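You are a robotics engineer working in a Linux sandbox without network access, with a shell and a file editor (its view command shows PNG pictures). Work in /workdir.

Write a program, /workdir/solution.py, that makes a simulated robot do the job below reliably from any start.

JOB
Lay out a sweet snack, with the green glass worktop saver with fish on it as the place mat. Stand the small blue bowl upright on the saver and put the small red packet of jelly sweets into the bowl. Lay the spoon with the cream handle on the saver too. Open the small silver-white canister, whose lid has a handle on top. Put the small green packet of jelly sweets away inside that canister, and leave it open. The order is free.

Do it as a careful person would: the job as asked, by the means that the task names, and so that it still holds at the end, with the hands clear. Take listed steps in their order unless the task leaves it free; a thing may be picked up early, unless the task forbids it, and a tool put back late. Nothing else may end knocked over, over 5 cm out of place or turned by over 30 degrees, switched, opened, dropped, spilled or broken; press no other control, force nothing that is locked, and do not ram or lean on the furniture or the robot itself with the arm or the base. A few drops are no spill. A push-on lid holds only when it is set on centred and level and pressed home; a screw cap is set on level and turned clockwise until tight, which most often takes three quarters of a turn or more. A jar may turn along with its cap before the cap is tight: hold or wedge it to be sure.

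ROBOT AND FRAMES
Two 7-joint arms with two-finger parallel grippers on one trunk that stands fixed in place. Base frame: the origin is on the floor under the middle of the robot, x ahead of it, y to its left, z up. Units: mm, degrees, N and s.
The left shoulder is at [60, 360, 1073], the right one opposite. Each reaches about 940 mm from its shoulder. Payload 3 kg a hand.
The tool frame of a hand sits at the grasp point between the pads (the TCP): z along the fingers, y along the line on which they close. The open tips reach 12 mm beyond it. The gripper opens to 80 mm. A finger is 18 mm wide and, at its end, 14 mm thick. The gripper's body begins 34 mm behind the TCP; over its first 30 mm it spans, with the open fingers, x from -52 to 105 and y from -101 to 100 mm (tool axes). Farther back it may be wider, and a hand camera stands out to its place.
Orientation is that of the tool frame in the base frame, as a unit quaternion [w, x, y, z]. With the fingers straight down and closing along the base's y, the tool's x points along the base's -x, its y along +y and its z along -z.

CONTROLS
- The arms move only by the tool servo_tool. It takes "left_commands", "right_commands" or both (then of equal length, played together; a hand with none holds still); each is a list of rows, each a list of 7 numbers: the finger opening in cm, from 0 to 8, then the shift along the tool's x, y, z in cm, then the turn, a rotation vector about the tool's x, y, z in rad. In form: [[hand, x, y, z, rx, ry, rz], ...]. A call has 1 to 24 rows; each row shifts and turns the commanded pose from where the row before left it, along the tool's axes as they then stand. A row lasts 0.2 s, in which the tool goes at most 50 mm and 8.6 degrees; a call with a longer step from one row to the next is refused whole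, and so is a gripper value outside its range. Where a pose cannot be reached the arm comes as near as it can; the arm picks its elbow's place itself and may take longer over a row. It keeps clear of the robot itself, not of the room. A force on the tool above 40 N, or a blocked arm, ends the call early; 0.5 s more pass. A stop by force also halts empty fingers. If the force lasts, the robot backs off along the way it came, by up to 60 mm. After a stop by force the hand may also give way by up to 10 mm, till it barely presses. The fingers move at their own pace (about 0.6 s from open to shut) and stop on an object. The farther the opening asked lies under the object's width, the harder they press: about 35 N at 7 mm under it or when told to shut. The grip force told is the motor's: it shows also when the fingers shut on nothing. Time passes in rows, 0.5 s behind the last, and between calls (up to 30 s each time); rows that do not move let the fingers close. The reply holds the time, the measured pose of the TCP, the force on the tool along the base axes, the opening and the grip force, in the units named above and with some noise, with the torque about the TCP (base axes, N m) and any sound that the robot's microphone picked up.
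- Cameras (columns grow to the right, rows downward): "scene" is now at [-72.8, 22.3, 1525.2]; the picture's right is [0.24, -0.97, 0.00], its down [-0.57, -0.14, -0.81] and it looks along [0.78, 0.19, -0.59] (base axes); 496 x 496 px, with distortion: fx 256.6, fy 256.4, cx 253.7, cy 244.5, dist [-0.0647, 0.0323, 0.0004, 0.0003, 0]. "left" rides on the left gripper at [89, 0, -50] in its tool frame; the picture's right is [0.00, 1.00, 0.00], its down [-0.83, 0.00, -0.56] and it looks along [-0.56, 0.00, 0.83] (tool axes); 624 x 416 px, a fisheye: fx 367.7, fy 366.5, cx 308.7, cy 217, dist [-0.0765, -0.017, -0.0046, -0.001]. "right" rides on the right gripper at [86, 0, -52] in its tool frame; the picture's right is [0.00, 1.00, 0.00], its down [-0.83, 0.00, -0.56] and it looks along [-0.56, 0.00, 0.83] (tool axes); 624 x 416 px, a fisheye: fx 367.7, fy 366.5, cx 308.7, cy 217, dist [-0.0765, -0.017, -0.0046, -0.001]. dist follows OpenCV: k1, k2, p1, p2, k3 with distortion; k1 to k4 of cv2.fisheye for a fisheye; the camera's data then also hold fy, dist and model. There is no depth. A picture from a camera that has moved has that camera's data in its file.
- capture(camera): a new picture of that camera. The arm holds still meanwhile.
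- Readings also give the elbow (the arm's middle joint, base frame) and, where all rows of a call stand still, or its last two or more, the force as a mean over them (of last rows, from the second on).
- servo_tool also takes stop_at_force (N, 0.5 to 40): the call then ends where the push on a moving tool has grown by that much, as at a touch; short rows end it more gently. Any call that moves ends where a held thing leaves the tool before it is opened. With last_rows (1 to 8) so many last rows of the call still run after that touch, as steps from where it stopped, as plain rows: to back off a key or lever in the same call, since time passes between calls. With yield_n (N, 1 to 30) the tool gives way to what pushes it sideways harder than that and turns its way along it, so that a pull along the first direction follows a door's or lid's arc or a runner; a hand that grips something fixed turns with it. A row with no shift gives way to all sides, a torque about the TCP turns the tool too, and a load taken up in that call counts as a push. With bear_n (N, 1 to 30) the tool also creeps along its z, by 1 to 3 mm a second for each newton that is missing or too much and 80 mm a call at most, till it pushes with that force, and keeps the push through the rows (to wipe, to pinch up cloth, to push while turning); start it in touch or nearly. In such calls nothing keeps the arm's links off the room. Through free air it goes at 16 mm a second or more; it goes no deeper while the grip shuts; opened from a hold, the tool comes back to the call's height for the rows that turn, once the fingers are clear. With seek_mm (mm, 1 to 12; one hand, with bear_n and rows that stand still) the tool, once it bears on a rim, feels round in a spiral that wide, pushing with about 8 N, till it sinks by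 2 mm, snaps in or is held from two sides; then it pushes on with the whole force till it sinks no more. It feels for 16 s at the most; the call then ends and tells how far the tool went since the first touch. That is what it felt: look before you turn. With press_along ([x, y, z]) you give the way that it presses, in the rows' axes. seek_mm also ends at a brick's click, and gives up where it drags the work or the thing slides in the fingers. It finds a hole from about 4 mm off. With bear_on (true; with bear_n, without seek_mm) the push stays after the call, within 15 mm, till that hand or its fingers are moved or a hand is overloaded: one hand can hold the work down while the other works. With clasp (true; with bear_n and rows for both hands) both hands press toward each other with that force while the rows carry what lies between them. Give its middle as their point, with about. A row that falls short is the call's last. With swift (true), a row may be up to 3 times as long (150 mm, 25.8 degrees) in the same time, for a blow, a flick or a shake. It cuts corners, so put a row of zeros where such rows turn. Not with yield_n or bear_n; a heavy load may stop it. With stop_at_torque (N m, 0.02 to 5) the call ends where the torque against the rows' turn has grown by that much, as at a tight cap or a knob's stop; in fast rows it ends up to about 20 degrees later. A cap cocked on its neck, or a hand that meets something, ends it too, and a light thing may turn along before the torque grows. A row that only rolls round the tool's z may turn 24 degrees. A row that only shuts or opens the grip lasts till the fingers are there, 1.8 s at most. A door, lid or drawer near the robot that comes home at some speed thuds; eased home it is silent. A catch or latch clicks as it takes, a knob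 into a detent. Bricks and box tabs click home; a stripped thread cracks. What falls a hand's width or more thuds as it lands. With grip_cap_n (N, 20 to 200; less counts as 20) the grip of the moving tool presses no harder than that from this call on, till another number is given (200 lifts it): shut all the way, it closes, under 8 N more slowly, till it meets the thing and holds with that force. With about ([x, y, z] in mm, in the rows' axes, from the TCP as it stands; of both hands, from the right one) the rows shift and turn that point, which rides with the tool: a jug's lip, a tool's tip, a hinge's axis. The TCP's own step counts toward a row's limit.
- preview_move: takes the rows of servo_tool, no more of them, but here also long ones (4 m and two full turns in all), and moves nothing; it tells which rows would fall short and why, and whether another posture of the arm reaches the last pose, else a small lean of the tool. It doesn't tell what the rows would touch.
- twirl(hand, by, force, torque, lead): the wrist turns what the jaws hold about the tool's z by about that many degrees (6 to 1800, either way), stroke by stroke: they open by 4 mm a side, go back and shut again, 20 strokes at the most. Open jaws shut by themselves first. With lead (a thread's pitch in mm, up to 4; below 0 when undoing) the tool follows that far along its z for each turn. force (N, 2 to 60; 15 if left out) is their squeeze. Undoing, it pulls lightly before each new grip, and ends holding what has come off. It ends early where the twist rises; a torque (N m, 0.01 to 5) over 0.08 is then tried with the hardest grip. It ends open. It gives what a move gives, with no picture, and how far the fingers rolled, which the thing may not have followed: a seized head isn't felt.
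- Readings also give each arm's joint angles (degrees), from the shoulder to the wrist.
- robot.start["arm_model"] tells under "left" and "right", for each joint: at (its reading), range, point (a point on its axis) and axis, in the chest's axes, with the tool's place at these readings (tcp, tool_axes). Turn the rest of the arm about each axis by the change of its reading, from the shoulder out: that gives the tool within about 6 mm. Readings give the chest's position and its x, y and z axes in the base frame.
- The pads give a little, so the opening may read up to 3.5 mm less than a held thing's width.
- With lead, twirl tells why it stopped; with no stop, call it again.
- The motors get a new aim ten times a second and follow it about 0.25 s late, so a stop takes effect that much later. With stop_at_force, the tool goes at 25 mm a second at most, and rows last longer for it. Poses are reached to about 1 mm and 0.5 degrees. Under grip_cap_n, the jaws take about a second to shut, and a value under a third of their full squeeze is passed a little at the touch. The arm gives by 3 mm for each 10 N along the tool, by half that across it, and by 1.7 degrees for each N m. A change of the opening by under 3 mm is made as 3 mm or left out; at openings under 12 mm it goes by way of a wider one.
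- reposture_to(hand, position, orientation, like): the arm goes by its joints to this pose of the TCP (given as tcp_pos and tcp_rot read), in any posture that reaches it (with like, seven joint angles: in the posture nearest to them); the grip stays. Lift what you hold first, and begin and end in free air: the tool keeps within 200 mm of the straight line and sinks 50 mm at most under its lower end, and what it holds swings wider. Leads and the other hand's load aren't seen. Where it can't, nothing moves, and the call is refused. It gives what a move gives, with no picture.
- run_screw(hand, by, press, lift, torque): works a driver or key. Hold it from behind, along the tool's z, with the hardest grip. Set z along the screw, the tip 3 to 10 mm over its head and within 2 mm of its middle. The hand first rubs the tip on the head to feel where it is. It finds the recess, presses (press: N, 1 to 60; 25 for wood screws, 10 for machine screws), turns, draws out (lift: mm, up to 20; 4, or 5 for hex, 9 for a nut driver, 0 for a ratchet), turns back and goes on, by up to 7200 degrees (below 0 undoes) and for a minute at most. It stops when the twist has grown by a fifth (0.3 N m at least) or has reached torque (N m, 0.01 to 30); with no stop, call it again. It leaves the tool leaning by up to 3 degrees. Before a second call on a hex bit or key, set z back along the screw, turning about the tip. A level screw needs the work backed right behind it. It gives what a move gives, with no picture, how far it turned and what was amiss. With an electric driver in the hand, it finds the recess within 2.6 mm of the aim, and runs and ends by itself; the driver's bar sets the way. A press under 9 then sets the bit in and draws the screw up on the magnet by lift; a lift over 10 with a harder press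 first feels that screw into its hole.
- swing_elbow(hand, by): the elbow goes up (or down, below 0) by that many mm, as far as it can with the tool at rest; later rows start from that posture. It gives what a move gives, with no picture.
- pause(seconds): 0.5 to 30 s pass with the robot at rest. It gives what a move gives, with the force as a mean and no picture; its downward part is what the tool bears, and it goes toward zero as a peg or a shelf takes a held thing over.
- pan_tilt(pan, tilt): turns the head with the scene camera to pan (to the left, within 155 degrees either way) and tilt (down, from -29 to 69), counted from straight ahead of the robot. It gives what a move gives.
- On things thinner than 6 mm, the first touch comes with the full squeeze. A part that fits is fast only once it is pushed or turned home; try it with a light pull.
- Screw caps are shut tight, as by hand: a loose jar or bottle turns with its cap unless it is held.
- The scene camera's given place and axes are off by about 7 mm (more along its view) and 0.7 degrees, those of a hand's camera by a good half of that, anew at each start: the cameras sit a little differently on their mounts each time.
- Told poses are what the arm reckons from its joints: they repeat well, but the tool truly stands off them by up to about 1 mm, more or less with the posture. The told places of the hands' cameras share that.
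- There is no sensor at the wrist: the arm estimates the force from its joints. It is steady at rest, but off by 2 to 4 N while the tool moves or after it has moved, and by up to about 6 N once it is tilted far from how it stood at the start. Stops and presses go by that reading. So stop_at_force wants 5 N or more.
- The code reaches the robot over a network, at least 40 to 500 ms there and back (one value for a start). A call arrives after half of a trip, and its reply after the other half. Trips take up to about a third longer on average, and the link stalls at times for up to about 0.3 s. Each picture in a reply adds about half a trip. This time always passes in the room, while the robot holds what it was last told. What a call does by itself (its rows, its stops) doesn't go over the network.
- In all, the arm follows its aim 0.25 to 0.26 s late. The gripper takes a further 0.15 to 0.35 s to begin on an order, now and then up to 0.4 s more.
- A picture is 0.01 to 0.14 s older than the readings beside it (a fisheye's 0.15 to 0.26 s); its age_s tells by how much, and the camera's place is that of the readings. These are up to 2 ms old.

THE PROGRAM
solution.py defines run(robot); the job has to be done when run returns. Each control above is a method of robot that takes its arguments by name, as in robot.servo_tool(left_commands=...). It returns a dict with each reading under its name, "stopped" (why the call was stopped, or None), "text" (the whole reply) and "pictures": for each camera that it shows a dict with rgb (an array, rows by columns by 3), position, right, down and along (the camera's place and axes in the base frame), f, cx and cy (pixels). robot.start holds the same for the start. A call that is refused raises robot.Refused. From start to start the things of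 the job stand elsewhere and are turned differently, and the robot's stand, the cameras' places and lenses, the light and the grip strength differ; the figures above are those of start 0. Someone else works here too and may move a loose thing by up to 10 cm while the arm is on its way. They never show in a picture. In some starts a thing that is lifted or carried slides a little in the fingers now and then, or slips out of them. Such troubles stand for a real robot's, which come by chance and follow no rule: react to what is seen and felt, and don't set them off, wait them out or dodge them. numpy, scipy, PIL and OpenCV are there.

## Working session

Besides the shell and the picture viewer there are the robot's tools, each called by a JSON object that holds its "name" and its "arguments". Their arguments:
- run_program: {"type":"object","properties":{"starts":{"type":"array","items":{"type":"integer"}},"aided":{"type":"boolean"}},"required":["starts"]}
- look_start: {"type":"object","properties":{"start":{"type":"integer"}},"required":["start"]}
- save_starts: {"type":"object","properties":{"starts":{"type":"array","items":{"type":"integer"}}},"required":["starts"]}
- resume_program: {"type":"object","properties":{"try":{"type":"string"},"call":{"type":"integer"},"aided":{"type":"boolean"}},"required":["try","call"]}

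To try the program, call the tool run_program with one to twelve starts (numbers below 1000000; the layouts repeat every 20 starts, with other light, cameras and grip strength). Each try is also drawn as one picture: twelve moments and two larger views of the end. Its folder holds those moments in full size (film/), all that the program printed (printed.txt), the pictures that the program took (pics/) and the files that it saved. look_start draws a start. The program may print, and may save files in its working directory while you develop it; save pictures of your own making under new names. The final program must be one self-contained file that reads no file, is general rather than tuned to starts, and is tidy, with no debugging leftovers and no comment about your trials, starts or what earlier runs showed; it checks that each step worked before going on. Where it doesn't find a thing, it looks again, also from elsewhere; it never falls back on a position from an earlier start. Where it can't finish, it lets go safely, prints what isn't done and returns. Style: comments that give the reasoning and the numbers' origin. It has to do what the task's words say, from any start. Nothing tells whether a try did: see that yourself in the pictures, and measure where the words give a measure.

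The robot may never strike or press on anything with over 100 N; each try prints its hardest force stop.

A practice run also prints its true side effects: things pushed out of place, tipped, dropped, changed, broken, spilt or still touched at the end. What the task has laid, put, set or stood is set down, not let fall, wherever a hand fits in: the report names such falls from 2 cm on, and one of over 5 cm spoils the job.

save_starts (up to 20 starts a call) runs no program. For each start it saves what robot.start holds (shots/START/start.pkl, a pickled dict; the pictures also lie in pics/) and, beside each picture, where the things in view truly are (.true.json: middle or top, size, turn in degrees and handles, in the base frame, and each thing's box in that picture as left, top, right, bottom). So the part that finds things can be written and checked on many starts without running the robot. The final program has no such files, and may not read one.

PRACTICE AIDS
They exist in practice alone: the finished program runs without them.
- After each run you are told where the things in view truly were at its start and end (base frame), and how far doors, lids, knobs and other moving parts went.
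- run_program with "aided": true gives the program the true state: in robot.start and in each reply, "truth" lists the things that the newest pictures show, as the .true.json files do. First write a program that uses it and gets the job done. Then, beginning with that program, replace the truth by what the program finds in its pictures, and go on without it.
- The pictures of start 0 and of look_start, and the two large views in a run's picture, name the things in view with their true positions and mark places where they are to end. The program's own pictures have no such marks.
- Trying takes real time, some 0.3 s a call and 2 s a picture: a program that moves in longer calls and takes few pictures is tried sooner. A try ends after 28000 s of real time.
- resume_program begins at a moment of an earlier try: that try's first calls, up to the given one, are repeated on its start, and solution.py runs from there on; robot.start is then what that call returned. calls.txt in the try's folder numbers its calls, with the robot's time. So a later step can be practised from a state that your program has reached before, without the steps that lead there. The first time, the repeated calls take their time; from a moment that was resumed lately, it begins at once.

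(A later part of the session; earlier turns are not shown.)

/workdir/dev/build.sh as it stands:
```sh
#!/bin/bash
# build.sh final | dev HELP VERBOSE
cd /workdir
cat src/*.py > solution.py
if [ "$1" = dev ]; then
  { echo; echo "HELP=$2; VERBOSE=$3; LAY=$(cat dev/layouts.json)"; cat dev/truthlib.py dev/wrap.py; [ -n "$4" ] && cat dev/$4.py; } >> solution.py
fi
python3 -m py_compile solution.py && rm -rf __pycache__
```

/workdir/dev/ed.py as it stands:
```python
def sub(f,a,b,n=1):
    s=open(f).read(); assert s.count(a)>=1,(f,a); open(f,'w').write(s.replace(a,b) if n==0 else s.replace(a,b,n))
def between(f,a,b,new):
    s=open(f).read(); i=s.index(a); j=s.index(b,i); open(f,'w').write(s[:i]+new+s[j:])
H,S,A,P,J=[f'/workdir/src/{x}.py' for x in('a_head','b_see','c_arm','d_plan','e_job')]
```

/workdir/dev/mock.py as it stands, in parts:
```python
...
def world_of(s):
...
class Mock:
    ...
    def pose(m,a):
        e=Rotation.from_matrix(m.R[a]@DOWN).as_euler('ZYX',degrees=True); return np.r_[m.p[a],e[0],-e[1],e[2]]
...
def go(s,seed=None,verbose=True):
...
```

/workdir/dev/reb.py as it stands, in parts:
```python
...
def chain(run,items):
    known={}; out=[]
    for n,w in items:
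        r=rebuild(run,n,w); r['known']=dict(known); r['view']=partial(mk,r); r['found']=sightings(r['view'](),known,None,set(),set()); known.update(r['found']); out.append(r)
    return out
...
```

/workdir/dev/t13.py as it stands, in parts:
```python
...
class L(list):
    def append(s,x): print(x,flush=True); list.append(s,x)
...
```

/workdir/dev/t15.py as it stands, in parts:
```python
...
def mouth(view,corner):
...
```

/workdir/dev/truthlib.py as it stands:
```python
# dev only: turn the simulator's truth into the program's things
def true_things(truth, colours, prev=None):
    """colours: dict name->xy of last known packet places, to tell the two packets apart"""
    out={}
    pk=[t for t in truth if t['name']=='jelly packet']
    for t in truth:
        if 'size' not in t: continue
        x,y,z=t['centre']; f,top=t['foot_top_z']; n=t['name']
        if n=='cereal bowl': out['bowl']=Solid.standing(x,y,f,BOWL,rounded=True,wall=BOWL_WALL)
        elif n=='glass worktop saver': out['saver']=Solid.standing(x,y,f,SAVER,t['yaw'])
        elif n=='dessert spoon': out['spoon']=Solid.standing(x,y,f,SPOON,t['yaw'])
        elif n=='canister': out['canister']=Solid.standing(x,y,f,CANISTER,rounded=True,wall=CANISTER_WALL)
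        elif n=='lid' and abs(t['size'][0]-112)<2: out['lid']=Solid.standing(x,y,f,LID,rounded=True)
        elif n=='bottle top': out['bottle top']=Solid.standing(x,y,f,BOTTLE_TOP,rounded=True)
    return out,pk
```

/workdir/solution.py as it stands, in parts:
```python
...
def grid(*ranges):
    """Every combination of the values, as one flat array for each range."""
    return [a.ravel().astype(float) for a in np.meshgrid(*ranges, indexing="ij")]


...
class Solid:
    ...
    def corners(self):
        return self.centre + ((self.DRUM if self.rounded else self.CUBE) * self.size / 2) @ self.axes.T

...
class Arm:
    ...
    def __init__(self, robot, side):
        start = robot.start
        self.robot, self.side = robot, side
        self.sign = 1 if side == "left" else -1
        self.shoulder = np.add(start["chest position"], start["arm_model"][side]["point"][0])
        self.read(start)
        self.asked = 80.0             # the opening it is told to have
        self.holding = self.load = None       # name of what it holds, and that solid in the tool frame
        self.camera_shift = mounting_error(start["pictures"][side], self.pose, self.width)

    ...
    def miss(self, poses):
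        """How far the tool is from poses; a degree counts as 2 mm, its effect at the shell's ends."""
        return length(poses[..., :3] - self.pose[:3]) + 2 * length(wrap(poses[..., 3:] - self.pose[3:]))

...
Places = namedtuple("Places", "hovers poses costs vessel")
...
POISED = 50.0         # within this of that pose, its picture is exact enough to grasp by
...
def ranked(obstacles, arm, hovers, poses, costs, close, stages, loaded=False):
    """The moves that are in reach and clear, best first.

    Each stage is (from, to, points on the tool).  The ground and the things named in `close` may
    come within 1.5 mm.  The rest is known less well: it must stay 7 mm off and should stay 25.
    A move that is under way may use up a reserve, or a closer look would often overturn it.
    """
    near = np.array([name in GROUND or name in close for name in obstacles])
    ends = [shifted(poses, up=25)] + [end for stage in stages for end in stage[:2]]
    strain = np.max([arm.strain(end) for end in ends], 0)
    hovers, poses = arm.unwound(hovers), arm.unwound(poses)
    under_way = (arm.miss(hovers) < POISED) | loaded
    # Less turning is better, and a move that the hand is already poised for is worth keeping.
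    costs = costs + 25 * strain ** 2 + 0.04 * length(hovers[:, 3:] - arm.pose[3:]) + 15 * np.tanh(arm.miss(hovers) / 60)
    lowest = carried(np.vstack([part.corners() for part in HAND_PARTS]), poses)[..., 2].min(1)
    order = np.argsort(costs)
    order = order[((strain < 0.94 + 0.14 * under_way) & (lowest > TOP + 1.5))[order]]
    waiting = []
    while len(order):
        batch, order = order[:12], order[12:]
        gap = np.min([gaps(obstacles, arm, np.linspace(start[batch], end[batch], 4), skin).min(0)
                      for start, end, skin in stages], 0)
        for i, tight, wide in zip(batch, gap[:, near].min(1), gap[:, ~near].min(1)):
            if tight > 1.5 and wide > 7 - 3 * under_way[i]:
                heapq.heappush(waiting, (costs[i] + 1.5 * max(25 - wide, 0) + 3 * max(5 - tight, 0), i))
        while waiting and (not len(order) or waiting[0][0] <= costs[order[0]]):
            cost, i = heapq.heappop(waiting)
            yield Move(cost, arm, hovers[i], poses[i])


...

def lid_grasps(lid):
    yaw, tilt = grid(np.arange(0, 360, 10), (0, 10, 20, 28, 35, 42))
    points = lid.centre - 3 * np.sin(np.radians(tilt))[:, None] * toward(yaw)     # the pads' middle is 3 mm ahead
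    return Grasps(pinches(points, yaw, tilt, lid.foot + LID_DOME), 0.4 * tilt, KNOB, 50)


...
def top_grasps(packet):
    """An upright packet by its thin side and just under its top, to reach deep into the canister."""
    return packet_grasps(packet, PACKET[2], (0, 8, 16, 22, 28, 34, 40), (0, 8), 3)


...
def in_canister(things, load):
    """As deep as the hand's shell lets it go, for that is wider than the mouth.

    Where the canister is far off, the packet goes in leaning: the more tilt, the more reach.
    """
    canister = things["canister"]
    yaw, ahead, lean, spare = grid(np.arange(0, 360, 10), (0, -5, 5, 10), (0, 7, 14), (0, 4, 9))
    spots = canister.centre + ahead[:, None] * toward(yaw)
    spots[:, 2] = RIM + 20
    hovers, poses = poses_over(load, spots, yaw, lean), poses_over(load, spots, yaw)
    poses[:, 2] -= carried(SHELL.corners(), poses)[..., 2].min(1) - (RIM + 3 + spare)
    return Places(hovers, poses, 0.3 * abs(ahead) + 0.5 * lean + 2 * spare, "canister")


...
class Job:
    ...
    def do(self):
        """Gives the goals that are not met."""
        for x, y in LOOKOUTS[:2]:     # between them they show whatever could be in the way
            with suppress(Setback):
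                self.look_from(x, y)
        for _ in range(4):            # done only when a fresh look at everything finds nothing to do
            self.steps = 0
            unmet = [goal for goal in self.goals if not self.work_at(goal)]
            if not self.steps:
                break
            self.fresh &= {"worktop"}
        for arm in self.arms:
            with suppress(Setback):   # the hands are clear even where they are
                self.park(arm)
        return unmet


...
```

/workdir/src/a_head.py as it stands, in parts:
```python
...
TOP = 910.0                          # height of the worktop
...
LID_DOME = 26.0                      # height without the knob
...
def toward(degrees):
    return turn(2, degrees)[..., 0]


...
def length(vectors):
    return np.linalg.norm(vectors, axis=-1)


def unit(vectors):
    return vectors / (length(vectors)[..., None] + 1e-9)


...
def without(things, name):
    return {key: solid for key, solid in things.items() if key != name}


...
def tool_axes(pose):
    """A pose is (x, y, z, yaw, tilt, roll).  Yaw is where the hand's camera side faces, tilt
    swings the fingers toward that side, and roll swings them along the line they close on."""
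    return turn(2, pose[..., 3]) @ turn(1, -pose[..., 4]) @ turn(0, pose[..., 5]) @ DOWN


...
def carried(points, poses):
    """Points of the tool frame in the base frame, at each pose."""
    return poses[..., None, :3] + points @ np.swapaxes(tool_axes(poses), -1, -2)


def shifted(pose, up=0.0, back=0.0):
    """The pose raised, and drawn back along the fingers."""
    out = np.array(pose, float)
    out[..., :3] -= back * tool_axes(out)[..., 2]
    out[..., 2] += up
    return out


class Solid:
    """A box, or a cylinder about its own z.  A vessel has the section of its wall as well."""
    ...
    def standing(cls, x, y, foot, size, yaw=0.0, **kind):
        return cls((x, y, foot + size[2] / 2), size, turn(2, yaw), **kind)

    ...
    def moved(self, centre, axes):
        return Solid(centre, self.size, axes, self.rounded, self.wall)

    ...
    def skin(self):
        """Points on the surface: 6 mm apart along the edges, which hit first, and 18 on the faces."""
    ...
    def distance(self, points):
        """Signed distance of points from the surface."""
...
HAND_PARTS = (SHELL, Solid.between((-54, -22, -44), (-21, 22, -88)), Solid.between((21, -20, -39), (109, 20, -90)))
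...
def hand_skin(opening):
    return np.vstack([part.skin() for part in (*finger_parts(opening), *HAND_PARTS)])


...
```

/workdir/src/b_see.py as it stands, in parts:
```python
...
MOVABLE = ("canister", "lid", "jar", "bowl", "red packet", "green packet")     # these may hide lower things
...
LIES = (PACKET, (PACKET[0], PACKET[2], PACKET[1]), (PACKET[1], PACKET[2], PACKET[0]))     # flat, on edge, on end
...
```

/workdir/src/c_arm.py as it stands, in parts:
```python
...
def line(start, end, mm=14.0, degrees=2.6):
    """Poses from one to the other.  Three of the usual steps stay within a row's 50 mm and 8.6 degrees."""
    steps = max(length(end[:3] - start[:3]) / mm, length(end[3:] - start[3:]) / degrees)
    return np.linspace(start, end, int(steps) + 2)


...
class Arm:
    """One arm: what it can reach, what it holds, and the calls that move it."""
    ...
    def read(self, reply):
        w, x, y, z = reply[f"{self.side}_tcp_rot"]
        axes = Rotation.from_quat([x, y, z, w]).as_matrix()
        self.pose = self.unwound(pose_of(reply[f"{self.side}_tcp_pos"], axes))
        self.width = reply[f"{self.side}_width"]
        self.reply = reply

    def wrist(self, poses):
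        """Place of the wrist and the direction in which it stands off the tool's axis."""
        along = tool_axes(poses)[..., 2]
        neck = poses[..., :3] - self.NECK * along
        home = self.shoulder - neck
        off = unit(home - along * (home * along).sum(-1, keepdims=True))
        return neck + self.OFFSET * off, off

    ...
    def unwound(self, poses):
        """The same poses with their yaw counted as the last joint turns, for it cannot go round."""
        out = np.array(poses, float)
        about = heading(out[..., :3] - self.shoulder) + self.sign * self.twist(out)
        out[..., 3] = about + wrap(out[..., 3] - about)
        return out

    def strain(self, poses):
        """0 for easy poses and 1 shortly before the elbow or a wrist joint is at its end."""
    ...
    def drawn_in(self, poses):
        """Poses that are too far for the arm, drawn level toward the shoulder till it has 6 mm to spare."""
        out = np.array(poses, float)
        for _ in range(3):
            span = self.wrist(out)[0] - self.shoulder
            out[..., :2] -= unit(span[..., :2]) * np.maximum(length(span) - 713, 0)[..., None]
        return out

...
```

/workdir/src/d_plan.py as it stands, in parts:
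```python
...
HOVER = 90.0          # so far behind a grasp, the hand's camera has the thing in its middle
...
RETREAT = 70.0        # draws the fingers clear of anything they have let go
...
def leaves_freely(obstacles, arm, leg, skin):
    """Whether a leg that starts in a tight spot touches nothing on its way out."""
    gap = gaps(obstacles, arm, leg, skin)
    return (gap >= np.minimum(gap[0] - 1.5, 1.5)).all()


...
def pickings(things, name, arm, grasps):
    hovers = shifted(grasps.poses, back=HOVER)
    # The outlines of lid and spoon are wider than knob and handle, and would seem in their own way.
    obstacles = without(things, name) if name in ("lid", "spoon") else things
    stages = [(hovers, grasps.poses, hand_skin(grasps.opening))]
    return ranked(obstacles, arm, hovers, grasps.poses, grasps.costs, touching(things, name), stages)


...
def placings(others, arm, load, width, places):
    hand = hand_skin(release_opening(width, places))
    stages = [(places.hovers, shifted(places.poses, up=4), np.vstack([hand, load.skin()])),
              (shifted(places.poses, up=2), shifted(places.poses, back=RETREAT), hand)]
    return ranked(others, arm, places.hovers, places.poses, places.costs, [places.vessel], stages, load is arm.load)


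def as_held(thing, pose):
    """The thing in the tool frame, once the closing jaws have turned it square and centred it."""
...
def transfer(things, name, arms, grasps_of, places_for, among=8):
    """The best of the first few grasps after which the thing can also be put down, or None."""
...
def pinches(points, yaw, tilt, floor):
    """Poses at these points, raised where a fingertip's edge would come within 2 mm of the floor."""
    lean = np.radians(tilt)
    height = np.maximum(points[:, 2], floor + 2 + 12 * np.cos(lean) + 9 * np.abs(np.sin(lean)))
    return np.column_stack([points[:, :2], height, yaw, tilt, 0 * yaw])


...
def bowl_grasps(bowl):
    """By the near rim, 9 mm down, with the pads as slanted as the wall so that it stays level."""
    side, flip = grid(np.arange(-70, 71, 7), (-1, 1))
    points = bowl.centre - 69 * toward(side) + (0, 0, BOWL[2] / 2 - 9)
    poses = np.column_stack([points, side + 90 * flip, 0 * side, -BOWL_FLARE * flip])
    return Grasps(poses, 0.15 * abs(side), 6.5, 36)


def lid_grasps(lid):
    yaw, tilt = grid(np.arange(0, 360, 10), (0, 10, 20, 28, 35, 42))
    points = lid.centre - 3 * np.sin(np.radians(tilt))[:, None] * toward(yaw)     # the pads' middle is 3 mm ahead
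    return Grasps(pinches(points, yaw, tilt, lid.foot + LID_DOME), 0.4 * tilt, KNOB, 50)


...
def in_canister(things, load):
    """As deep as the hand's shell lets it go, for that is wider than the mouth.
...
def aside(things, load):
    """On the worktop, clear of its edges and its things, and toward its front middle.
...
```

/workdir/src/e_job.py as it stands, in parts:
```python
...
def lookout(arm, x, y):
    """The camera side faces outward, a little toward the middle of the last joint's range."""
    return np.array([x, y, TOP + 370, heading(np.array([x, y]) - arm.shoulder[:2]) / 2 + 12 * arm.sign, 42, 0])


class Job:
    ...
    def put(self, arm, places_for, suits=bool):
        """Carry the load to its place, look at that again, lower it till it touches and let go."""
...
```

```bash
cd /workdir && cat > /tmp/r51.py <<'EOF'
exec(open('/workdir/dev/reb.py').read())
np.set_printoptions(suppress=True,linewidth=200,legacy='1.25')
rs=chain('014_start51',[(6,80),(10,80),(14,30),(54,80),(75,80),(82,60),(90,80),(95,60),(103,60),(111,80)])
for r in rs:
    v=r['view']()
    print(r['pose'].round(),{n:(o.centre.round(1).tolist(),round(length(o.centre-v.eye))) for n,o in r['found'].items() if n in('lid',)})
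EOF
python3 /tmp/r51.py
cat > /tmp/r51c.py <<'EOF'
exec(open('/workdir/dev/mock.py').read().split("if __name__=='__main__':\n    np.set")[0])
np.set_printoptions(suppress=True,linewidth=200,legacy='1.25')
m=Mock(11); arms=[Arm(m,'left'),Arm(m,'right')]; arm=arms[0]; lid=m.w['lid']
def parts(p):
    span=arm.wrist(p)[0]-arm.shoulder; st=length(span)
    slant=np.clip((arm.FORE**2+st**2-arm.UPPER**2)/(2*arm.FORE*st),-1,1); aim=(unit(span)*tool_axes(p)[...,2]).sum(-1)
    return st.round(),(np.degrees(np.arccos(aim)-np.arccos(slant))-12.1).round()
for tilt in (35,42,46,50,54,58):
    p=pinches(lid.centre[None]-3*np.sin(np.radians(tilt))*toward(np.array([340.])),np.array([340.]),np.array([float(tilt)]),lid.foot+LID_DOME)
    sk=carried(np.vstack([x.skin() for x in HAND_PARTS]),p)[0]
    print(tilt,p.round(),[(parts(e),arm.strain(e).round(2)) for e in (p,shifted(p,up=25),shifted(p,back=HOVER))],'gap to lid',lid.distance(sk).min().round())
for s in range(20):
    w=world_of(s); w.pop('lid'); out=[]
    for tilt in (22,28,34,40,46):
        pk=Solid.standing(650,0,TOP,LIES[2],90); p=pinches(pk.centre[None]+(0,0,39.5),np.array([0.]),np.array([float(tilt)]),TOP)[0]
        pk=Solid.standing(650,0,TOP,LIES[2],0); load=as_held(pk,p); pl=in_canister(w,load)
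        out.append(min(np.max([a.strain(e) for e in (shifted(pl.poses,up=25),pl.hovers,pl.poses,shifted(pl.poses,back=RETREAT))],0).min() for a in arms).round(2))
    print(s,w['canister'].centre,round(min(length(w['canister'].centre[:2]-a.shoulder[:2]) for a in arms)),out, 'bowl',round(length(w['bowl'].centre[:2]-arms[0].shoulder[:2])), arms[0].strain(shifted(bowl_grasps(w['bowl']).poses,up=25)).min().round(2))
EOF
python3 /tmp/r51c.py
```

```text
[ 631.  -91. 1280.    1.   43.   -0.] {'lid': ([907.4, 40.4, 1053.0], 432)}
[ 658.  280. 1281.    8.   42.    0.] {'lid': ([902.8, 38.5, 1053.0], 466)}
[ 600.  -14. 1018.   91.   -0.    0.] {}
[ 717.  -16. 1024.  124.   -0.    0.] {}
[ 763. -187. 1018.   -1.   12.   -0.] {}
[701.   6. 956.  -0.  12.   0.] {}
[ 630.    6. 1280.    5.   42.   -0.] {'lid': ([906.5, 39.6, 1053.0], 412)}
[594.  -8. 991.   7.  45.   0.] {}
[ 660.    8. 1002.   60.  -45.    0.] {}
[ 605.    4. 1280.   -5.   42.    0.] {'lid': ([902.9, 40.2, 1053.0], 427)}
35 [[ 902.   42. 1074.  340.   35.    0.]] [((array([720.]), array([53.])), array([1.15])), ((array([724.]), array([54.])), array([1.24])), ((array([686.]), array([43.])), array([0.5]))] gap to lid 14.0
42 [[ 902.   42. 1074.  340.   42.    0.]] [((array([703.]), array([33.])), array([0.83])), ((array([707.]), array([36.])), array([0.9])), ((array([657.]), array([28.])), array([0.34]))] gap to lid 8.0
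46 [[ 902.   42. 1074.  340.   46.    0.]] [((array([695.]), array([25.])), array([0.67])), ((array([698.]), array([28.])), array([0.74])), ((array([642.]), array([21.])), array([0.33]))] gap to lid 5.0
50 [[ 902.   42. 1074.  340.   50.    0.]] [((array([688.]), array([18.])), array([0.54])), ((array([691.]), array([21.])), array([0.59])), ((array([628.]), array([13.])), array([0.33]))] gap to lid 4.0
54 [[ 902.   42. 1073.  340.   54.    0.]] [((array([683.]), array([11.])), array([0.43])), ((array([685.]), array([14.])), array([0.48])), ((array([617.]), array([6.])), array([0.33]))] gap to lid 1.0
58 [[ 902.   42. 1073.  340.   58.    0.]] [((array([678.]), array([5.])), array([0.36])), ((array([680.]), array([8.])), array([0.39])), ((array([607.]), array([-2.])), array([0.32]))] gap to lid -2.0
0 [810.  -55.  977.5] 810 [0.03, 0.0, 0.0, 0.0, 0.0] bowl 810 0.0
1 [891.  -90.  977.5] 874 [1.2, 0.86, 0.54, 0.3, 0.07] bowl 849 0.0
2 [826.   -1.  977.5] 846 [0.68, 0.33, 0.09, 0.0, 0.0] bowl 847 0.0
3 [ 924.  -101.   977.5] 902 [1.74, 1.39, 1.08, 0.82, 0.59] bowl 846 0.0
4 [ 796.  -173.   977.5] 759 [0.0, 0.0, 0.0, 0.0, 0.0] bowl 850 0.0
5 [899.  -62.  977.5] 890 [1.51, 1.17, 0.86, 0.59, 0.4] bowl 807 0.0
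6 [726.   16.  977.5] 750 [0.0, 0.0, 0.0, 0.0, 0.0] bowl 845 0.0
7 [ 811.  -184.   977.5] 771 [0.0, 0.0, 0.0, 0.0, 0.0] bowl 852 0.0
8 [888.  -43.  977.5] 887 [1.44, 1.1, 0.79, 0.52, 0.32] bowl 856 0.0
9 [762.   39.  977.5] 772 [0.0, 0.0, 0.0, 0.0, 0.0] bowl 846 0.0
10 [840.  -43.  977.5] 842 [0.6, 0.28, 0.0, 0.0, 0.0] bowl 849 0.0
11 [904.   41.  977.5] 902 [1.74, 1.39, 1.09, 0.82, 0.6] bowl 847 0.0
12 [814.  -60.  977.5] 811 [0.06, 0.0, 0.0, 0.0, 0.0] bowl 848 0.0
13 [883.   -6.  977.5] 896 [1.62, 1.28, 0.97, 0.7, 0.48] bowl 845 0.0
14 [804.    6.  977.5] 824 [0.27, 0.0, 0.0, 0.0, 0.0] bowl 847 0.0
15 [871.   71.  977.5] 861 [0.96, 0.61, 0.33, 0.06, 0.0] bowl 846 0.0
16 [ 809.  -166.   977.5] 774 [0.0, 0.0, 0.0, 0.0, 0.0] bowl 896 0.28
17 [763.  -77.  977.5] 758 [0.0, 0.0, 0.0, 0.0, 0.0] bowl 801 0.0
18 [850.  -28.  977.5] 857 [0.88, 0.54, 0.24, 0.01, 0.0] bowl 845 0.0
19 [855.   14.  977.5] 867 [1.08, 0.73, 0.42, 0.2, 0.0] bowl 845 0.0
```

```bash
cd /workdir && cat > /tmp/r51d.py <<'EOF'
exec(open('/workdir/dev/mock.py').read().split("if __name__=='__main__':\n    np.set")[0])
np.set_printoptions(suppress=True,linewidth=200,legacy='1.25')
m=Mock(11); arms=[Arm(m,'left'),Arm(m,'right')]
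th={n:Solid(*v) for n,v in pickle.load(open('/tmp/t51.pkl','rb')).items()}
print({n:(o.centre.round().tolist(),o.size.tolist()) for n,o in th.items() if n in MOVABLE+('spoon','saver','worktop')})
th['green packet']=Solid.standing(659,5,TOP,LIES[2],96+90)
for a in arms: a.pose=a.unwound(lookout(a,*( (698,39) if a.sign>0 else (520,-470))))
for dx in (0,2,4,6,8):
    w=dict(th); 
    for n in('lid','canister'): w[n]=th[n].moved(th[n].centre+(dx,0,0),th[n].axes)
    g=lid_grasps(w['lid']); picks=[p for a in arms for p in pickings(w,'lid',a,g)]
    print(dx,w['lid'].centre.round(1),len(picks),'transfer',transfer(w,'lid',arms,lid_grasps,aside) is not None)
    for p in picks:
        load=as_held(w['lid'],p.pose); o=without(w,'lid'); pl=aside(o,load); put=next(placings(o,p.arm,load,20,pl),None)
        lift=p.arm.drawn_in(line(p.pose,shifted(p.pose,up=160))); skin=np.vstack([hand_skin(20),load.skin()])
        print('   ',p.pose.round(),'places',len(pl.poses),'put',put and put.pose.round(),'lift',leaves_freely(o,p.arm,lift,skin))
EOF
python3 /tmp/r51d.py
```

```text
{'worktop': ([854.0, 182.0, 455.0], [620.0, 800.0, 910.0]), 'jar': ([985.0, 186.0, 985.0], [100.0, 100.0, 150.0]), 'bowl': ([904.0, 305.0, 938.0], [150.0, 150.0, 56.0]), 'saver': ([689.0, 303.0, 913.0], [270.0, 400.0, 6.0]), 'spoon': ([601.0, 14.0, 914.0], [181.0, 32.0, 9.0]), 'red packet': ([715.0, -14.0, 925.0], [85.0, 60.0, 30.0]), 'green packet': ([756.0, -192.0, 925.0], [85.0, 60.0, 30.0]), 'lid': ([903.0, 40.0, 1053.0], [112.0, 112.0, 44.0]), 'canister': ([903.0, 40.0, 978.0], [106.0, 106.0, 135.0])}
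0 [ 902.6   40.2 1053. ] 3 transfer True
    [ 901.   41. 1074.  -20.   42.    0.] places 306 put [ 790. -124.  953.    0.   42.   -0.] lift True
    [ 901.   41. 1074.  -10.   42.    0.] places 306 put [ 790. -124.  953.    0.   42.   -0.] lift True
    [ 901.   41. 1074.  -30.   42.    0.] places 306 put [ 790. -124.  953.    0.   42.   -0.] lift True
2 [ 904.6   40.2 1053. ] 1 transfer True
    [ 903.   41. 1074.  -20.   42.    0.] places 306 put [ 790. -124.  953.    0.   42.   -0.] lift True
4 [ 906.6   40.2 1053. ] 0 transfer False
6 [ 908.6   40.2 1053. ] 0 transfer False
8 [ 910.6   40.2 1053. ] 0 transfer False
```

```bash
cd /workdir && dev/build.sh dev 0 0 && tail -3 solution.py
```

```text
    global SPY; SPY=Spy(robot)
    with suppress(GiveUp): _run(SPY)
    print('END t',SPY.last['time'],'cpu',time.process_time())
```

{"name": "run_program", "arguments": {"starts": [51], "aided": true}}

```text
start 51: the program ran to its end; ended at 262 s after 110 calls; force stops 0; side effects: none; picture: runs/015_start51/film.png
truly, at the start (base frame, mm): cereal bowl middle [905.0, 306.0, 938.0], turned 0.0 degrees; glass worktop saver middle [690.0, 301.0, 913.0], turned 0.0 degrees; jelly packet middle [717.0, -13.0, 925.0], turned -56.0 degrees; dessert spoon middle [599.0, 11.0, 914.0], turned 90.0 degrees; canister middle [904.0, 41.0, 977.0], turned 104.0 degrees; jelly packet middle [754.0, -192.0, 925.0], turned 7.0 degrees; wipes pack middle [725.0, -355.0, 994.0]; medicine bottle cap middle [833.0, -316.0, 1068.0], turned -50.0 degrees; wipes pack middle [700.0, -350.0, 964.0]; kitchen scale tare button middle [582.0, -402.0, 938.0], slid to -0.0 (shut 0.0, open 3.0); kitchen scale middle [670.0, -357.0, 929.0], turned 0.0 degrees
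truly, at the end (base frame, mm): cereal bowl middle [671.0, 244.0, 944.0], turned 3.0 degrees; glass worktop saver middle [690.0, 301.0, 913.0], turned 0.0 degrees; jelly packet middle [671.0, 243.0, 951.0], turned 40.0 degrees; dessert spoon middle [691.0, 400.0, 920.0], turned 15.0 degrees; canister middle [904.0, 41.0, 977.0], turned 104.0 degrees; jelly packet middle [660.0, 6.0, 952.0], turned 140.0 degrees; kitchen scale tare button middle [582.0, -402.0, 938.0], slid to -0.0 (shut 0.0, open 3.0); wipes pack middle [725.0, -355.0, 994.0]; wipes pack middle [700.0, -350.0, 964.0]; kitchen scale middle [670.0, -357.0, 929.0], turned 0.0 degrees; medicine bottle cap middle [833.0, -316.0, 1068.0], turned -50.0 degrees; electric kettle middle [645.0, 768.0, 1028.0], turned -100.0 degrees; kettle switch middle [541.0, 755.0, 948.0], turned to 0.0 degrees (shut 0.0, open 14.0)
truly, parts that move: kitchen scale tare button slides from 0 (shut) to 3 (open) mm: -0 at the start, -0 to -0 on the way, -0 at the end; kettle lid turns from 0 (shut) to 82 (open) degrees: -0 at the start, -0 to -0 on the way, -0 at the end; kettle switch turns from 0 (shut) to 14 (open) degrees: 0 at the start, 0 to 0 on the way, 0 at the end; dishwasher program dial turns from 0 (shut) to 240 (open) degrees: 0 at the start, 0 to 0 on the way, 0 at the end; end cupboard top drawer slides from 0 (shut) to 380 (open) mm: 0 at the start, 0 to 0 on the way, 0 at the end
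l changed by as much as was asked; the commanded pose now l
PUT green packet left [661.9   8.7 970.3  59.7 -45.3  -0.3] foot 907.5 F [-3.0, 1.9, 1.8]
   #94 t232 REPOSTURE left q [   9   -2   28  104  -30   45 -132] [609.2, 3.9, 1279.0] None
 LOOK #95 l [ 609    4 1279   -5   42    1] cpu 0.6: saver 3,1 -0d | bowl 3,-2 | spoon 5,2 1d | red p 3,-1,z-7 | green 3,0 -81d | lid 4,-1 | canis 4,-1 | bottl 3,-0 | jar at [991 186 985]
TAKE lid None t 231.6
TAKE lid None t 231.6
Setback: no hand can get at the lid.
 LOOK #97 l [ 700   40 1280   -2   42    0] cpu 0.5: saver 3,1 -0d | bowl 5,-1 | spoon 5,1 0d | red p 5,0,z-7 | green 3,-0 -81d | lid 3,-1 | canis 3,-1 | bottl 3,-0 | jar at [990 185 985]
TAKE lid None t 234.4
TAKE lid None t 234.4
Setback: no hand can get at the lid.
 LOOK #99 l [ 641  301 1280   10   42    0] cpu 0.8: saver 3,1 0d | bowl 2,-0 | spoon 3,2 2d | red p 2,1,z-7 | green 2,0 -81d | lid 3,-2 | canis 3,-2 | bottl 2,0 | jar at [988 185 985]
TAKE lid None t 238.0
TAKE lid None t 238.0
Setback: no hand can get at the lid.
 LOOK #101 l [ 700   40 1280   -1   42    0] cpu 0.6: saver 3,1 -0d | bowl 5,-1 | spoon 5,2 0d | red p 5,0,z-7 | green 3,0 -81d | lid 3,-2 | canis 3,-2 | bottl 3,-0 | jar at [989 185 985]
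TAKE lid None t 241.8
TAKE lid None t 241.8
Setback: no hand can get at the lid.
 LOOK #103 l [ 644  303 1279    9   42   -1] cpu 0.9: saver 2,1 -0d | bowl 2,-0 | spoon 4,2 1d | red p 2,1,z-7 | green 2,1 -81d | lid 2,-1 | canis 2,-1 | bottl 2,1 | jar at [987 186 985]
TAKE lid None t 245.5
TAKE lid None t 245.5
Setback: no hand can get at the lid.
 LOOK #105 l [ 701   39 1279   -1   42    0] cpu 1.1: saver 2,1 -0d | bowl 5,-1 | spoon 5,1 0d | red p 5,-0,z-7 | green 3,0 -81d | lid 3,-2 | canis 3,-2 | bottl 3,-0 | jar at [989 185 985]
TAKE lid None t 249.4
TAKE lid None t 249.4
Setback: no hand can get at the lid.
 LOOK #107 l [ 643  303 1279    9   42    0] cpu 0.6: saver 2,1 -0d | bowl 2,-1 | spoon 4,1 1d | red p 2,0,z-7 | green 2,-0 -81d | lid 2,-2 | canis 2,-2 | bottl 2,-0 | jar at [987 185 985]
TAKE lid None t 253.7
TAKE lid None t 253.7
Setback: no hand can get at the lid.
 LOOK #109 l [ 701   39 1281   -1   42    0] cpu 0.9: saver 3,1 -0d | bowl 5,-1 | spoon 5,1 -0d | red p 5,0,z-7 | green 3,0 -81d | lid 3,-1 | canis 3,-1 | bottl 3,-0 | jar at [989 185 985]
TAKE lid None t 257.3
TAKE lid None t 257.3
Setback: no hand can get at the lid.
Not done: put the green packet into the canister.
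Not done: open the canister.
END t 262.3 cpu 29.34469599
```

```bash
cd /workdir && cat > /tmp/e4.py <<'EOF'
exec(open('/workdir/dev/ed.py').read())
sub(P,'''def lid_grasps(lid):
    yaw, tilt = grid(np.arange(0, 360, 10), (0, 10, 20, 28, 35, 42))
''','''def lid_grasps(lid):
    """By the knob.  Each degree of tilt adds 2 mm of reach; beyond 55 the shell would be on the lid."""
    yaw, tilt = grid(np.arange(0, 360, 10), (0, 10, 20, 28, 35, 42, 47, 52))
''')
sub(P,'(0, 8, 16, 22, 28, 34, 40), (0, 8), 3)','(0, 8, 16, 22, 28, 34, 40, 45), (0, 8), 3)')
sub(P,'''    A move that is under way may use up a reserve, or a closer look would often overturn it.
''','''    A move that is under way may use up a reserve, or a closer look would often overturn it.
''')
sub(P,'''    under_way = (arm.miss(hovers) < POISED) | loaded
''','''    all_out = (arm.miss(hovers) < POISED) | loaded | (not arm.keeps_reserve)
''')
sub(P,'0.14 * under_way)','0.14 * all_out)')
sub(P,'3 * under_way[i]','3 * all_out[i]')
sub(A,'''        self.camera_shift =''','''        self.keeps_reserve = True     # of reach and of clearance, in the moves that are planned for it
        self.camera_shift =''')
sub(J,'''            self.fresh &= {"worktop"}
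''','''            self.fresh &= {"worktop"}
            for arm in self.arms:     # whatever is left was not to be had with room to spare
                arm.keeps_reserve = False
''')
EOF
python3 /tmp/e4.py && dev/build.sh final; awk 'length>120' solution.py
cat > dev/mockx.py <<'EOF'
exec(open('/workdir/dev/mock.py').read().split("if __name__=='__main__':\n    np.set")[0])
np.set_printoptions(suppress=True,linewidth=200,legacy='1.25')
_w=world_of; D=np.array([float(sys.argv[1]),float(sys.argv[2]),0])
def world_of(s): return {n:o.moved(o.centre+D,o.axes) for n,o in _w(s).items()}
for s in sys.argv[3:]: go(int(s))
EOF
export OMP_NUM_THREADS=1 OPENBLAS_NUM_THREADS=1
(timeout 570 python3 dev/mockx.py 0 0 3 11 13 5 8 1 16 19 15 18 > /tmp/m1.txt 2>&1 & timeout 570 python3 dev/mockx.py 8 0 3 11 13 5 8 1 16 19 15 18 > /tmp/m2.txt 2>&1; wait); for f in /tmp/m1.txt /tmp/m2.txt; do grep -E "^==|Error|Setback|lid|fall [0-9][0-9]" $f; echo; done
```

```text
== 3 None unmet [] sim 200s calls 82 pics 21 cpu 13s takes 6
   take lid r [ 922. -101. 1073.   10.   52.   -0.]
   put lid r [625.  86. 951.  -0.  52.  -0.] fall -2
   put green packet r [ 924. -101. 1039.   20.   45.    0.] fall 47
== 11 None unmet [] sim 230s calls 93 pics 24 cpu 14s takes 7
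   take lid l [ 902.   42. 1073.  -20.   52.   -0.]
   put lid l [ 735. -129.  951.   20.   52.   -0.] fall -2
   put green packet l [ 904.   41. 1039.  -20.   45.    0.] fall 47
== 13 None unmet [] sim 212s calls 84 pics 21 cpu 12s takes 6
   take lid r [ 881.   -7. 1073.   20.   52.    0.]
   put lid r [713.  87. 951. -20.  52.   0.] fall -2
   put green packet r [ 883.   -6. 1039.   20.   45.    0.] fall 47
== 5 None unmet [] sim 238s calls 91 pics 21 cpu 11s takes 6
   take lid r [ 897.  -63. 1074.   20.   47.   -0.]
   put lid r [ 801. -228.  951.   -0.   47.   -0.] fall -2
   put green packet r [ 899.  -62. 1032.   20.   34.    0.] fall 40
== 8 None unmet [] sim 240s calls 96 pics 24 cpu 13s takes 7
   take lid r [ 886.  -44. 1074.   20.   47.   -0.]
   put lid r [ 741. -129.  951.   20.   47.   -0.] fall -2
   put green packet r [ 888.  -43. 1039.   20.   45.   -0.] fall 47
== 1 None unmet [] sim 227s calls 93 pics 24 cpu 11s takes 7
   take lid r [ 889.  -90. 1074.   10.   47.    0.]
   put lid r [ 779. -227.  951.  -20.   47.   -0.] fall -2
   put green packet r [ 896.  -88. 1032.   20.   34.    0.] fall 40
== 16 None unmet [] sim 247s calls 100 pics 24 cpu 13s takes 7
   take lid r [ 808. -166. 1074.  -20.   28.   -0.]
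   put lid r [808.  14. 951.   0.  28.  -0.] fall -2
   put green packet r [ 814. -167. 1021.  -10.   16.   -0.] fall 29
== 19 None unmet [] sim 199s calls 82 pics 21 cpu 11s takes 6
   take lid l [ 853.   15. 1074.  -20.   42.   -0.]
   put lid l [ 625. -179.  951.   20.   42.    0.] fall -2
   put green packet l [ 860.   12. 1032.  -20.   34.   -0.] fall 40
== 15 None unmet [] sim 270s calls 109 pics 27 cpu 15s takes 8
   take lid l [ 869.   71. 1074.  -10.   42.    0.]
   put lid l [ 625. -128.  951.    0.   42.    0.] fall -2
   put green packet l [ 876.   69. 1032.  -20.   34.   -0.] fall 40
== 18 None unmet [] sim 208s calls 84 pics 21 cpu 12s takes 6
   take lid r [ 848.  -28. 1074.   10.   42.   -0.]
   put lid r [ 713. -177.  951.  -40.   42.    0.] fall -2
   put green packet r [ 855.  -26. 1032.   20.   34.    0.] fall 40

== 3 None unmet [] sim 200s calls 82 pics 21 cpu 10s takes 6
   take lid r [ 930. -102. 1073.   20.   52.    0.]
   put lid r [633.  86. 951.   0.  52.  -0.] fall -2
   put green packet r [ 932. -101. 1039.   20.   45.    0.] fall 47
== 11 None unmet [] sim 231s calls 94 pics 24 cpu 15s takes 7
   take lid l [ 910.   42. 1073.  -20.   52.   -0.]
   put lid l [ 633. -128.  951.   -0.   52.   -0.] fall -2
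   put green packet l [ 912.   41. 1039.  -20.   45.    0.] fall 47
== 13 None unmet [] sim 213s calls 84 pics 21 cpu 11s takes 6
   take lid r [ 889.   -7. 1073.   20.   52.   -0.]
   put lid r [721.  87. 951. -20.  52.  -0.] fall -2
   put green packet r [ 891.   -6. 1039.   20.   45.    0.] fall 47
== 5 None unmet [] sim 233s calls 90 pics 21 cpu 10s takes 6
   take lid r [ 905.  -63. 1074.   20.   47.   -0.]
   put lid r [ 787. -227.  951.  -20.   47.   -0.] fall -2
   put green packet r [ 907.  -62. 1039.   20.   45.   -0.] fall 47
== 8 None unmet [] sim 240s calls 96 pics 24 cpu 13s takes 7
   take lid r [ 894.  -44. 1074.   20.   47.   -0.]
   put lid r [ 749. -129.  951.   20.   47.   -0.] fall -2
   put green packet r [ 896.  -43. 1039.   20.   45.    0.] fall 47
== 1 None unmet [] sim 226s calls 93 pics 24 cpu 12s takes 7
   take lid r [ 897.  -90. 1074.   10.   47.    0.]
   put lid r [ 787. -227.  951.  -20.   47.    0.] fall -2
   put green packet r [ 899.  -90. 1039.   10.   45.    0.] fall 47
== 16 None unmet [] sim 247s calls 100 pics 24 cpu 15s takes 7
   take lid r [ 816. -166. 1074.  -20.   28.   -0.]
   put lid r [816.  14. 951.   0.  28.  -0.] fall -2
   put green packet r [ 822. -166. 1021.   -0.   16.    0.] fall 29
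== 19 None unmet [] sim 207s calls 83 pics 21 cpu 10s takes 6
   take lid l [ 861.   14. 1074.  -10.   47.    0.]
   put lid l [ 633. -178.  951.    0.   47.    0.] fall -2
   put green packet l [ 863.   14. 1039.  -20.   45.    0.] fall 47
== 15 None unmet [] sim 268s calls 109 pics 27 cpu 15s takes 8
   take lid l [ 877.   71. 1074.  -10.   42.   -0.]
   put lid l [ 633. -128.  951.   -0.   42.   -0.] fall -2
   put green packet l [ 879.   71. 1039.  -10.   45.   -0.] fall 47
== 18 None unmet [] sim 208s calls 84 pics 21 cpu 12s takes 6
   take lid r [ 856.  -28. 1074.   10.   42.   -0.]
   put lid r [ 721. -177.  951.  -40.   42.   -0.] fall -2
   put green packet r [ 863.  -26. 1032.   20.   34.    0.] fall 40
```

```bash
cd /workdir && cat > /tmp/e5.py <<'EOF'
exec(open('/workdir/dev/ed.py').read())
sub(P,'''    """As deep as the hand's shell lets it go, for that is wider than the mouth.

    Where the canister is far off, the packet goes in leaning: the more tilt, the more reach.
''','''    """As deep as the hand's shell lets it go, for that is wider than the mouth.  The fall that is left is dear.

    Where the canister is far off, the packet goes in leaning: the more tilt, the more reach.
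''')
sub(P,'''    return Places(hovers, poses, 0.3 * abs(ahead) + 0.5 * lean + 2 * spare, "canister")
''','''    fall = carried(load.corners(), poses)[..., 2].min(1) - TOP
    return Places(hovers, poses, 0.3 * abs(ahead) + 0.5 * lean + 3 * fall, "canister")
''')
EOF
python3 /tmp/e5.py && dev/build.sh final; awk 'length>120' solution.py
export OMP_NUM_THREADS=1 OPENBLAS_NUM_THREADS=1
(timeout 570 python3 dev/mockx.py 0 0 $(seq 0 19) > /tmp/m1.txt 2>&1 & (timeout 280 python3 dev/mockx.py 8 0 3 11 13 5 8 1 16 19 15 18;  timeout 280 python3 dev/mockx.py 25 0 3 11 13 16 ) > /tmp/m2.txt 2>&1; wait); for f in /tmp/m1.txt /tmp/m2.txt; do grep -E "^==|Error|Setback|fall [0-9][0-9]" $f | paste -sd' ' | sed 's/==/\n/g' | cut -c1-190; echo; done
```

```text
 0 None unmet [] sim 212s calls 85 pics 21 cpu 18s takes 6    put green packet r [ 815.  -53. 1021.   20.   16.    0.] fall 29 
 1 None unmet [] sim 227s calls 93 pics 24 cpu 16s takes 7    put green packet r [ 896.  -88. 1032.   20.   34.    0.] fall 40 
 2 None unmet [] sim 216s calls 85 pics 21 cpu 11s takes 6    put green packet l [ 826.   -1. 1024.  -20.   22.   -0.] fall 32 
 3 None unmet [] sim 200s calls 82 pics 21 cpu 12s takes 6    put green packet r [ 924. -101. 1035.   20.   40.    0.] fall 43 
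 4 None unmet [] sim 208s calls 84 pics 21 cpu 11s takes 6    put green packet r [ 796. -173. 1017.   -0.    8.   -0.] fall 25 
 5 None unmet [] sim 238s calls 91 pics 21 cpu 12s takes 6    put green packet r [ 899.  -62. 1032.   20.   34.    0.] fall 40 
 6 None unmet [] sim 287s calls 112 pics 26 cpu 21s takes 7    put green packet l [ 726.   16. 1014.   10.   -0.    0.] fall 22 
 7 None unmet [] sim 254s calls 100 pics 24 cpu 14s takes 7    put green packet r [ 811. -184. 1017.   10.    8.    0.] fall 25 
 8 None unmet [] sim 240s calls 96 pics 24 cpu 15s takes 7    put green packet r [ 888.  -43. 1032.   20.   34.   -0.] fall 40 
 9 None unmet [] sim 238s calls 92 pics 21 cpu 10s takes 6    put green packet l [ 762.   39. 1017.  -20.    8.    0.] fall 25 
 10 None unmet [] sim 216s calls 86 pics 21 cpu 10s takes 6    put green packet r [ 840.  -43. 1024.   20.   22.    0.] fall 32 
 11 None unmet [] sim 230s calls 93 pics 24 cpu 17s takes 7    put green packet l [ 904.   41. 1039.  -20.   45.    0.] fall 47 
 12 None unmet [] sim 266s calls 103 pics 24 cpu 13s takes 7    put green packet r [ 819.  -58. 1021.   20.   16.    0.] fall 29 
 13 None unmet [] sim 212s calls 84 pics 21 cpu 12s takes 6    put green packet r [ 883.   -6. 1035.   20.   40.    0.] fall 43 
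 14 None unmet [] sim 261s calls 106 pics 26 cpu 16s takes 7    put green packet l [ 804.    6. 1021.  -20.   16.    0.] fall 29 
 15 None unmet [] sim 272s calls 110 pics 27 cpu 21s takes 8    put green packet l [ 871.   71. 1028.  -20.   28.   -0.] fall 36 
 16 None unmet [] sim 247s calls 100 pics 24 cpu 13s takes 7    put green packet r [ 809. -166. 1017.   10.    8.   -0.] fall 25 Setback: there is no handy place for the green packet. 
 17 None unmet [] sim 267s calls 104 pics 24 cpu 13s takes 7    put green packet r [ 763.  -77. 1017.   10.    8.   -0.] fall 25 
 18 None unmet [] sim 210s calls 85 pics 21 cpu 11s takes 6    put green packet r [ 850.  -28. 1028.   20.   28.    0.] fall 36 
 19 None unmet [] sim 200s calls 83 pics 21 cpu 9s takes 6    put green packet l [ 855.   14. 1028.  -20.   28.   -0.] fall 36


 3 None unmet [] sim 200s calls 82 pics 21 cpu 14s takes 6    put green packet r [ 932. -101. 1039.   20.   45.    0.] fall 47 
 11 None unmet [] sim 231s calls 94 pics 24 cpu 15s takes 7    put green packet l [ 912.   41. 1039.  -20.   45.    0.] fall 47 
 13 None unmet [] sim 213s calls 84 pics 21 cpu 14s takes 6    put green packet r [ 891.   -6. 1039.   20.   45.    0.] fall 47 
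 5 None unmet [] sim 233s calls 90 pics 21 cpu 13s takes 6    put green packet r [ 907.  -62. 1035.   20.   40.    0.] fall 43 
 8 None unmet [] sim 239s calls 96 pics 24 cpu 17s takes 7    put green packet r [ 896.  -43. 1035.   20.   40.    0.] fall 43 
 1 None unmet [] sim 227s calls 93 pics 24 cpu 13s takes 7    put green packet r [ 899.  -90. 1032.   20.   34.    0.] fall 40 
 16 None unmet [] sim 246s calls 100 pics 24 cpu 14s takes 7    put green packet r [ 817. -166. 1017.   10.    8.   -0.] fall 25 
 19 None unmet [] sim 206s calls 83 pics 21 cpu 9s takes 6    put green packet l [ 868.   12. 1032.  -20.   34.    0.] fall 40 
 15 None unmet [] sim 269s calls 110 pics 27 cpu 17s takes 8    put green packet l [ 879.   71. 1028.  -20.   28.   -0.] fall 36 
 18 None unmet [] sim 209s calls 85 pics 21 cpu 14s takes 6    put green packet r [ 858.  -28. 1028.   20.   28.    0.] fall 36 Setback: no hand can get at the lid. Setback: no hand can get 
 3 None unmet [] sim 211s calls 86 pics 23 cpu 53s takes 6    put green packet r [ 937. -105. 1043.   20.   45.    0.] fall 51 Setback: no hand can get at the lid. Setback: no hand can get a
 11 None unmet [] sim 235s calls 95 pics 26 cpu 16s takes 7    put green packet l [ 917.   45. 1043.  -20.   45.   -0.] fall 51 
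 13 None unmet [] sim 213s calls 84 pics 21 cpu 14s takes 6    put green packet r [ 905.   -7. 1039.   20.   45.    0.] fall 47 
 16 None unmet [] sim 247s calls 100 pics 24 cpu 12s takes 7    put green packet r [ 834. -166. 1017.   10.    8.    0.] fall 25
```

```bash
cd /workdir && cat dev/sheet.py; ls runs/014_start58/pics/*.png | xargs -n1 basename | paste -sd' '; python3 dev/sheet.py 014_start58 45 105 4 0.6
```

```text
import sys; sys.path.insert(0,'/workdir/dev'); from mont import mont
import cv2,glob,numpy as np,os
run=sys.argv[1]; a,b=int(sys.argv[2]),int(sys.argv[3]); cols=int(sys.argv[4]) if len(sys.argv)>4 else 4; sc=float(sys.argv[5]) if len(sys.argv)>5 else 0.64
fs=[f for f in sorted(glob.glob(f'/workdir/runs/{run}/pics/*.png')) if not os.path.basename(f).startswith('000')]
print(len(fs)); ims=[]
for i,f in list(enumerate(fs))[a:b]:
    im=cv2.imread(f)[...,::-1].copy(); cv2.putText(im,f'{i} '+os.path.basename(f)[:-4],(5,28),0,1.0,(255,255,0),2); ims.append(im)
mont(ims,'/workdir/v/a.png',cols,sc)
000_left.png 000_right.png 000_scene.png 006_right.png 010_left.png 014_left.png 021_left.png 030_left.png 034_left.png 040_left.png 050_left.png 054_left.png 061_left.png 070_left.png 073_left.png 080_left.png 083_left.png 091_left.png 094_left.png 100_left.png 108_left.png 112_left.png 119_left.png 127_left.png 132_right.png 138_right.png 145_right.png 149_right.png 154_right.png 162_right.png 166_left.png
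28Traceback (most recent call last):
  File "/workdir/dev/sheet.py", line 8, in <module>
    mont(ims,'/workdir/v/a.png',cols,sc)
    ~~~~^^^^^^^^^^^^^^^^^^^^^^^^^^^^^^^^
  File "/workdir/dev/mont.py", line 6, in mont
    w=max(i.width for i in ims); h=max(i.height for i in ims); rows=(len(ims)+cols-1)//cols
ValueError: max() iterable argument is empty
```

View /workdir/v/a.png

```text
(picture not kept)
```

```bash
cd /workdir && python3 dev/sheet.py 014_start58 7 19 4 0.6; sed -n 38,85p runs/014_start58/calls.txt | paste -sd' '
```

```text
28
38 84.7 s servo_tool 39 85.9 s servo_tool 40 86.0 s capture 41 89.5 s servo_tool 42 92.0 s servo_tool 43 93.5 s servo_tool 44 98.9 s servo_tool 45 99.1 s capture 46 100.5 s servo_tool 47 103.6 s servo_tool 48 104.7 s servo_tool 49 106.3 s servo_tool 50 107.5 s servo_tool 51 111.8 s servo_tool 52 111.9 s capture 53 118.2 s servo_tool 54 118.3 s capture 55 121.7 s servo_tool 56 123.9 s servo_tool 57 125.3 s servo_tool 58 126.8 s servo_tool 59 130.4 s servo_tool 60 130.5 s capture 61 137.8 s servo_tool 62 138.0 s capture 63 141.1 s servo_tool 64 143.5 s servo_tool 65 145.2 s servo_tool 66 146.4 s servo_tool 67 148.1 s servo_tool 68 152.5 s servo_tool 69 152.7 s capture 70 160.2 s servo_tool 71 160.3 s capture 72 163.6 s servo_tool 73 166.2 s servo_tool 74 168.0 s servo_tool 75 172.2 s servo_tool 76 172.6 s capture 77 174.2 s servo_tool 78 179.8 s servo_tool 79 181.1 s servo_tool 80 182.9 s servo_tool 81 184.1 s servo_tool 82 187.8 s servo_tool 83 187.9 s capture 84 195.2 s servo_tool 85 196.4 s servo_tool
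```

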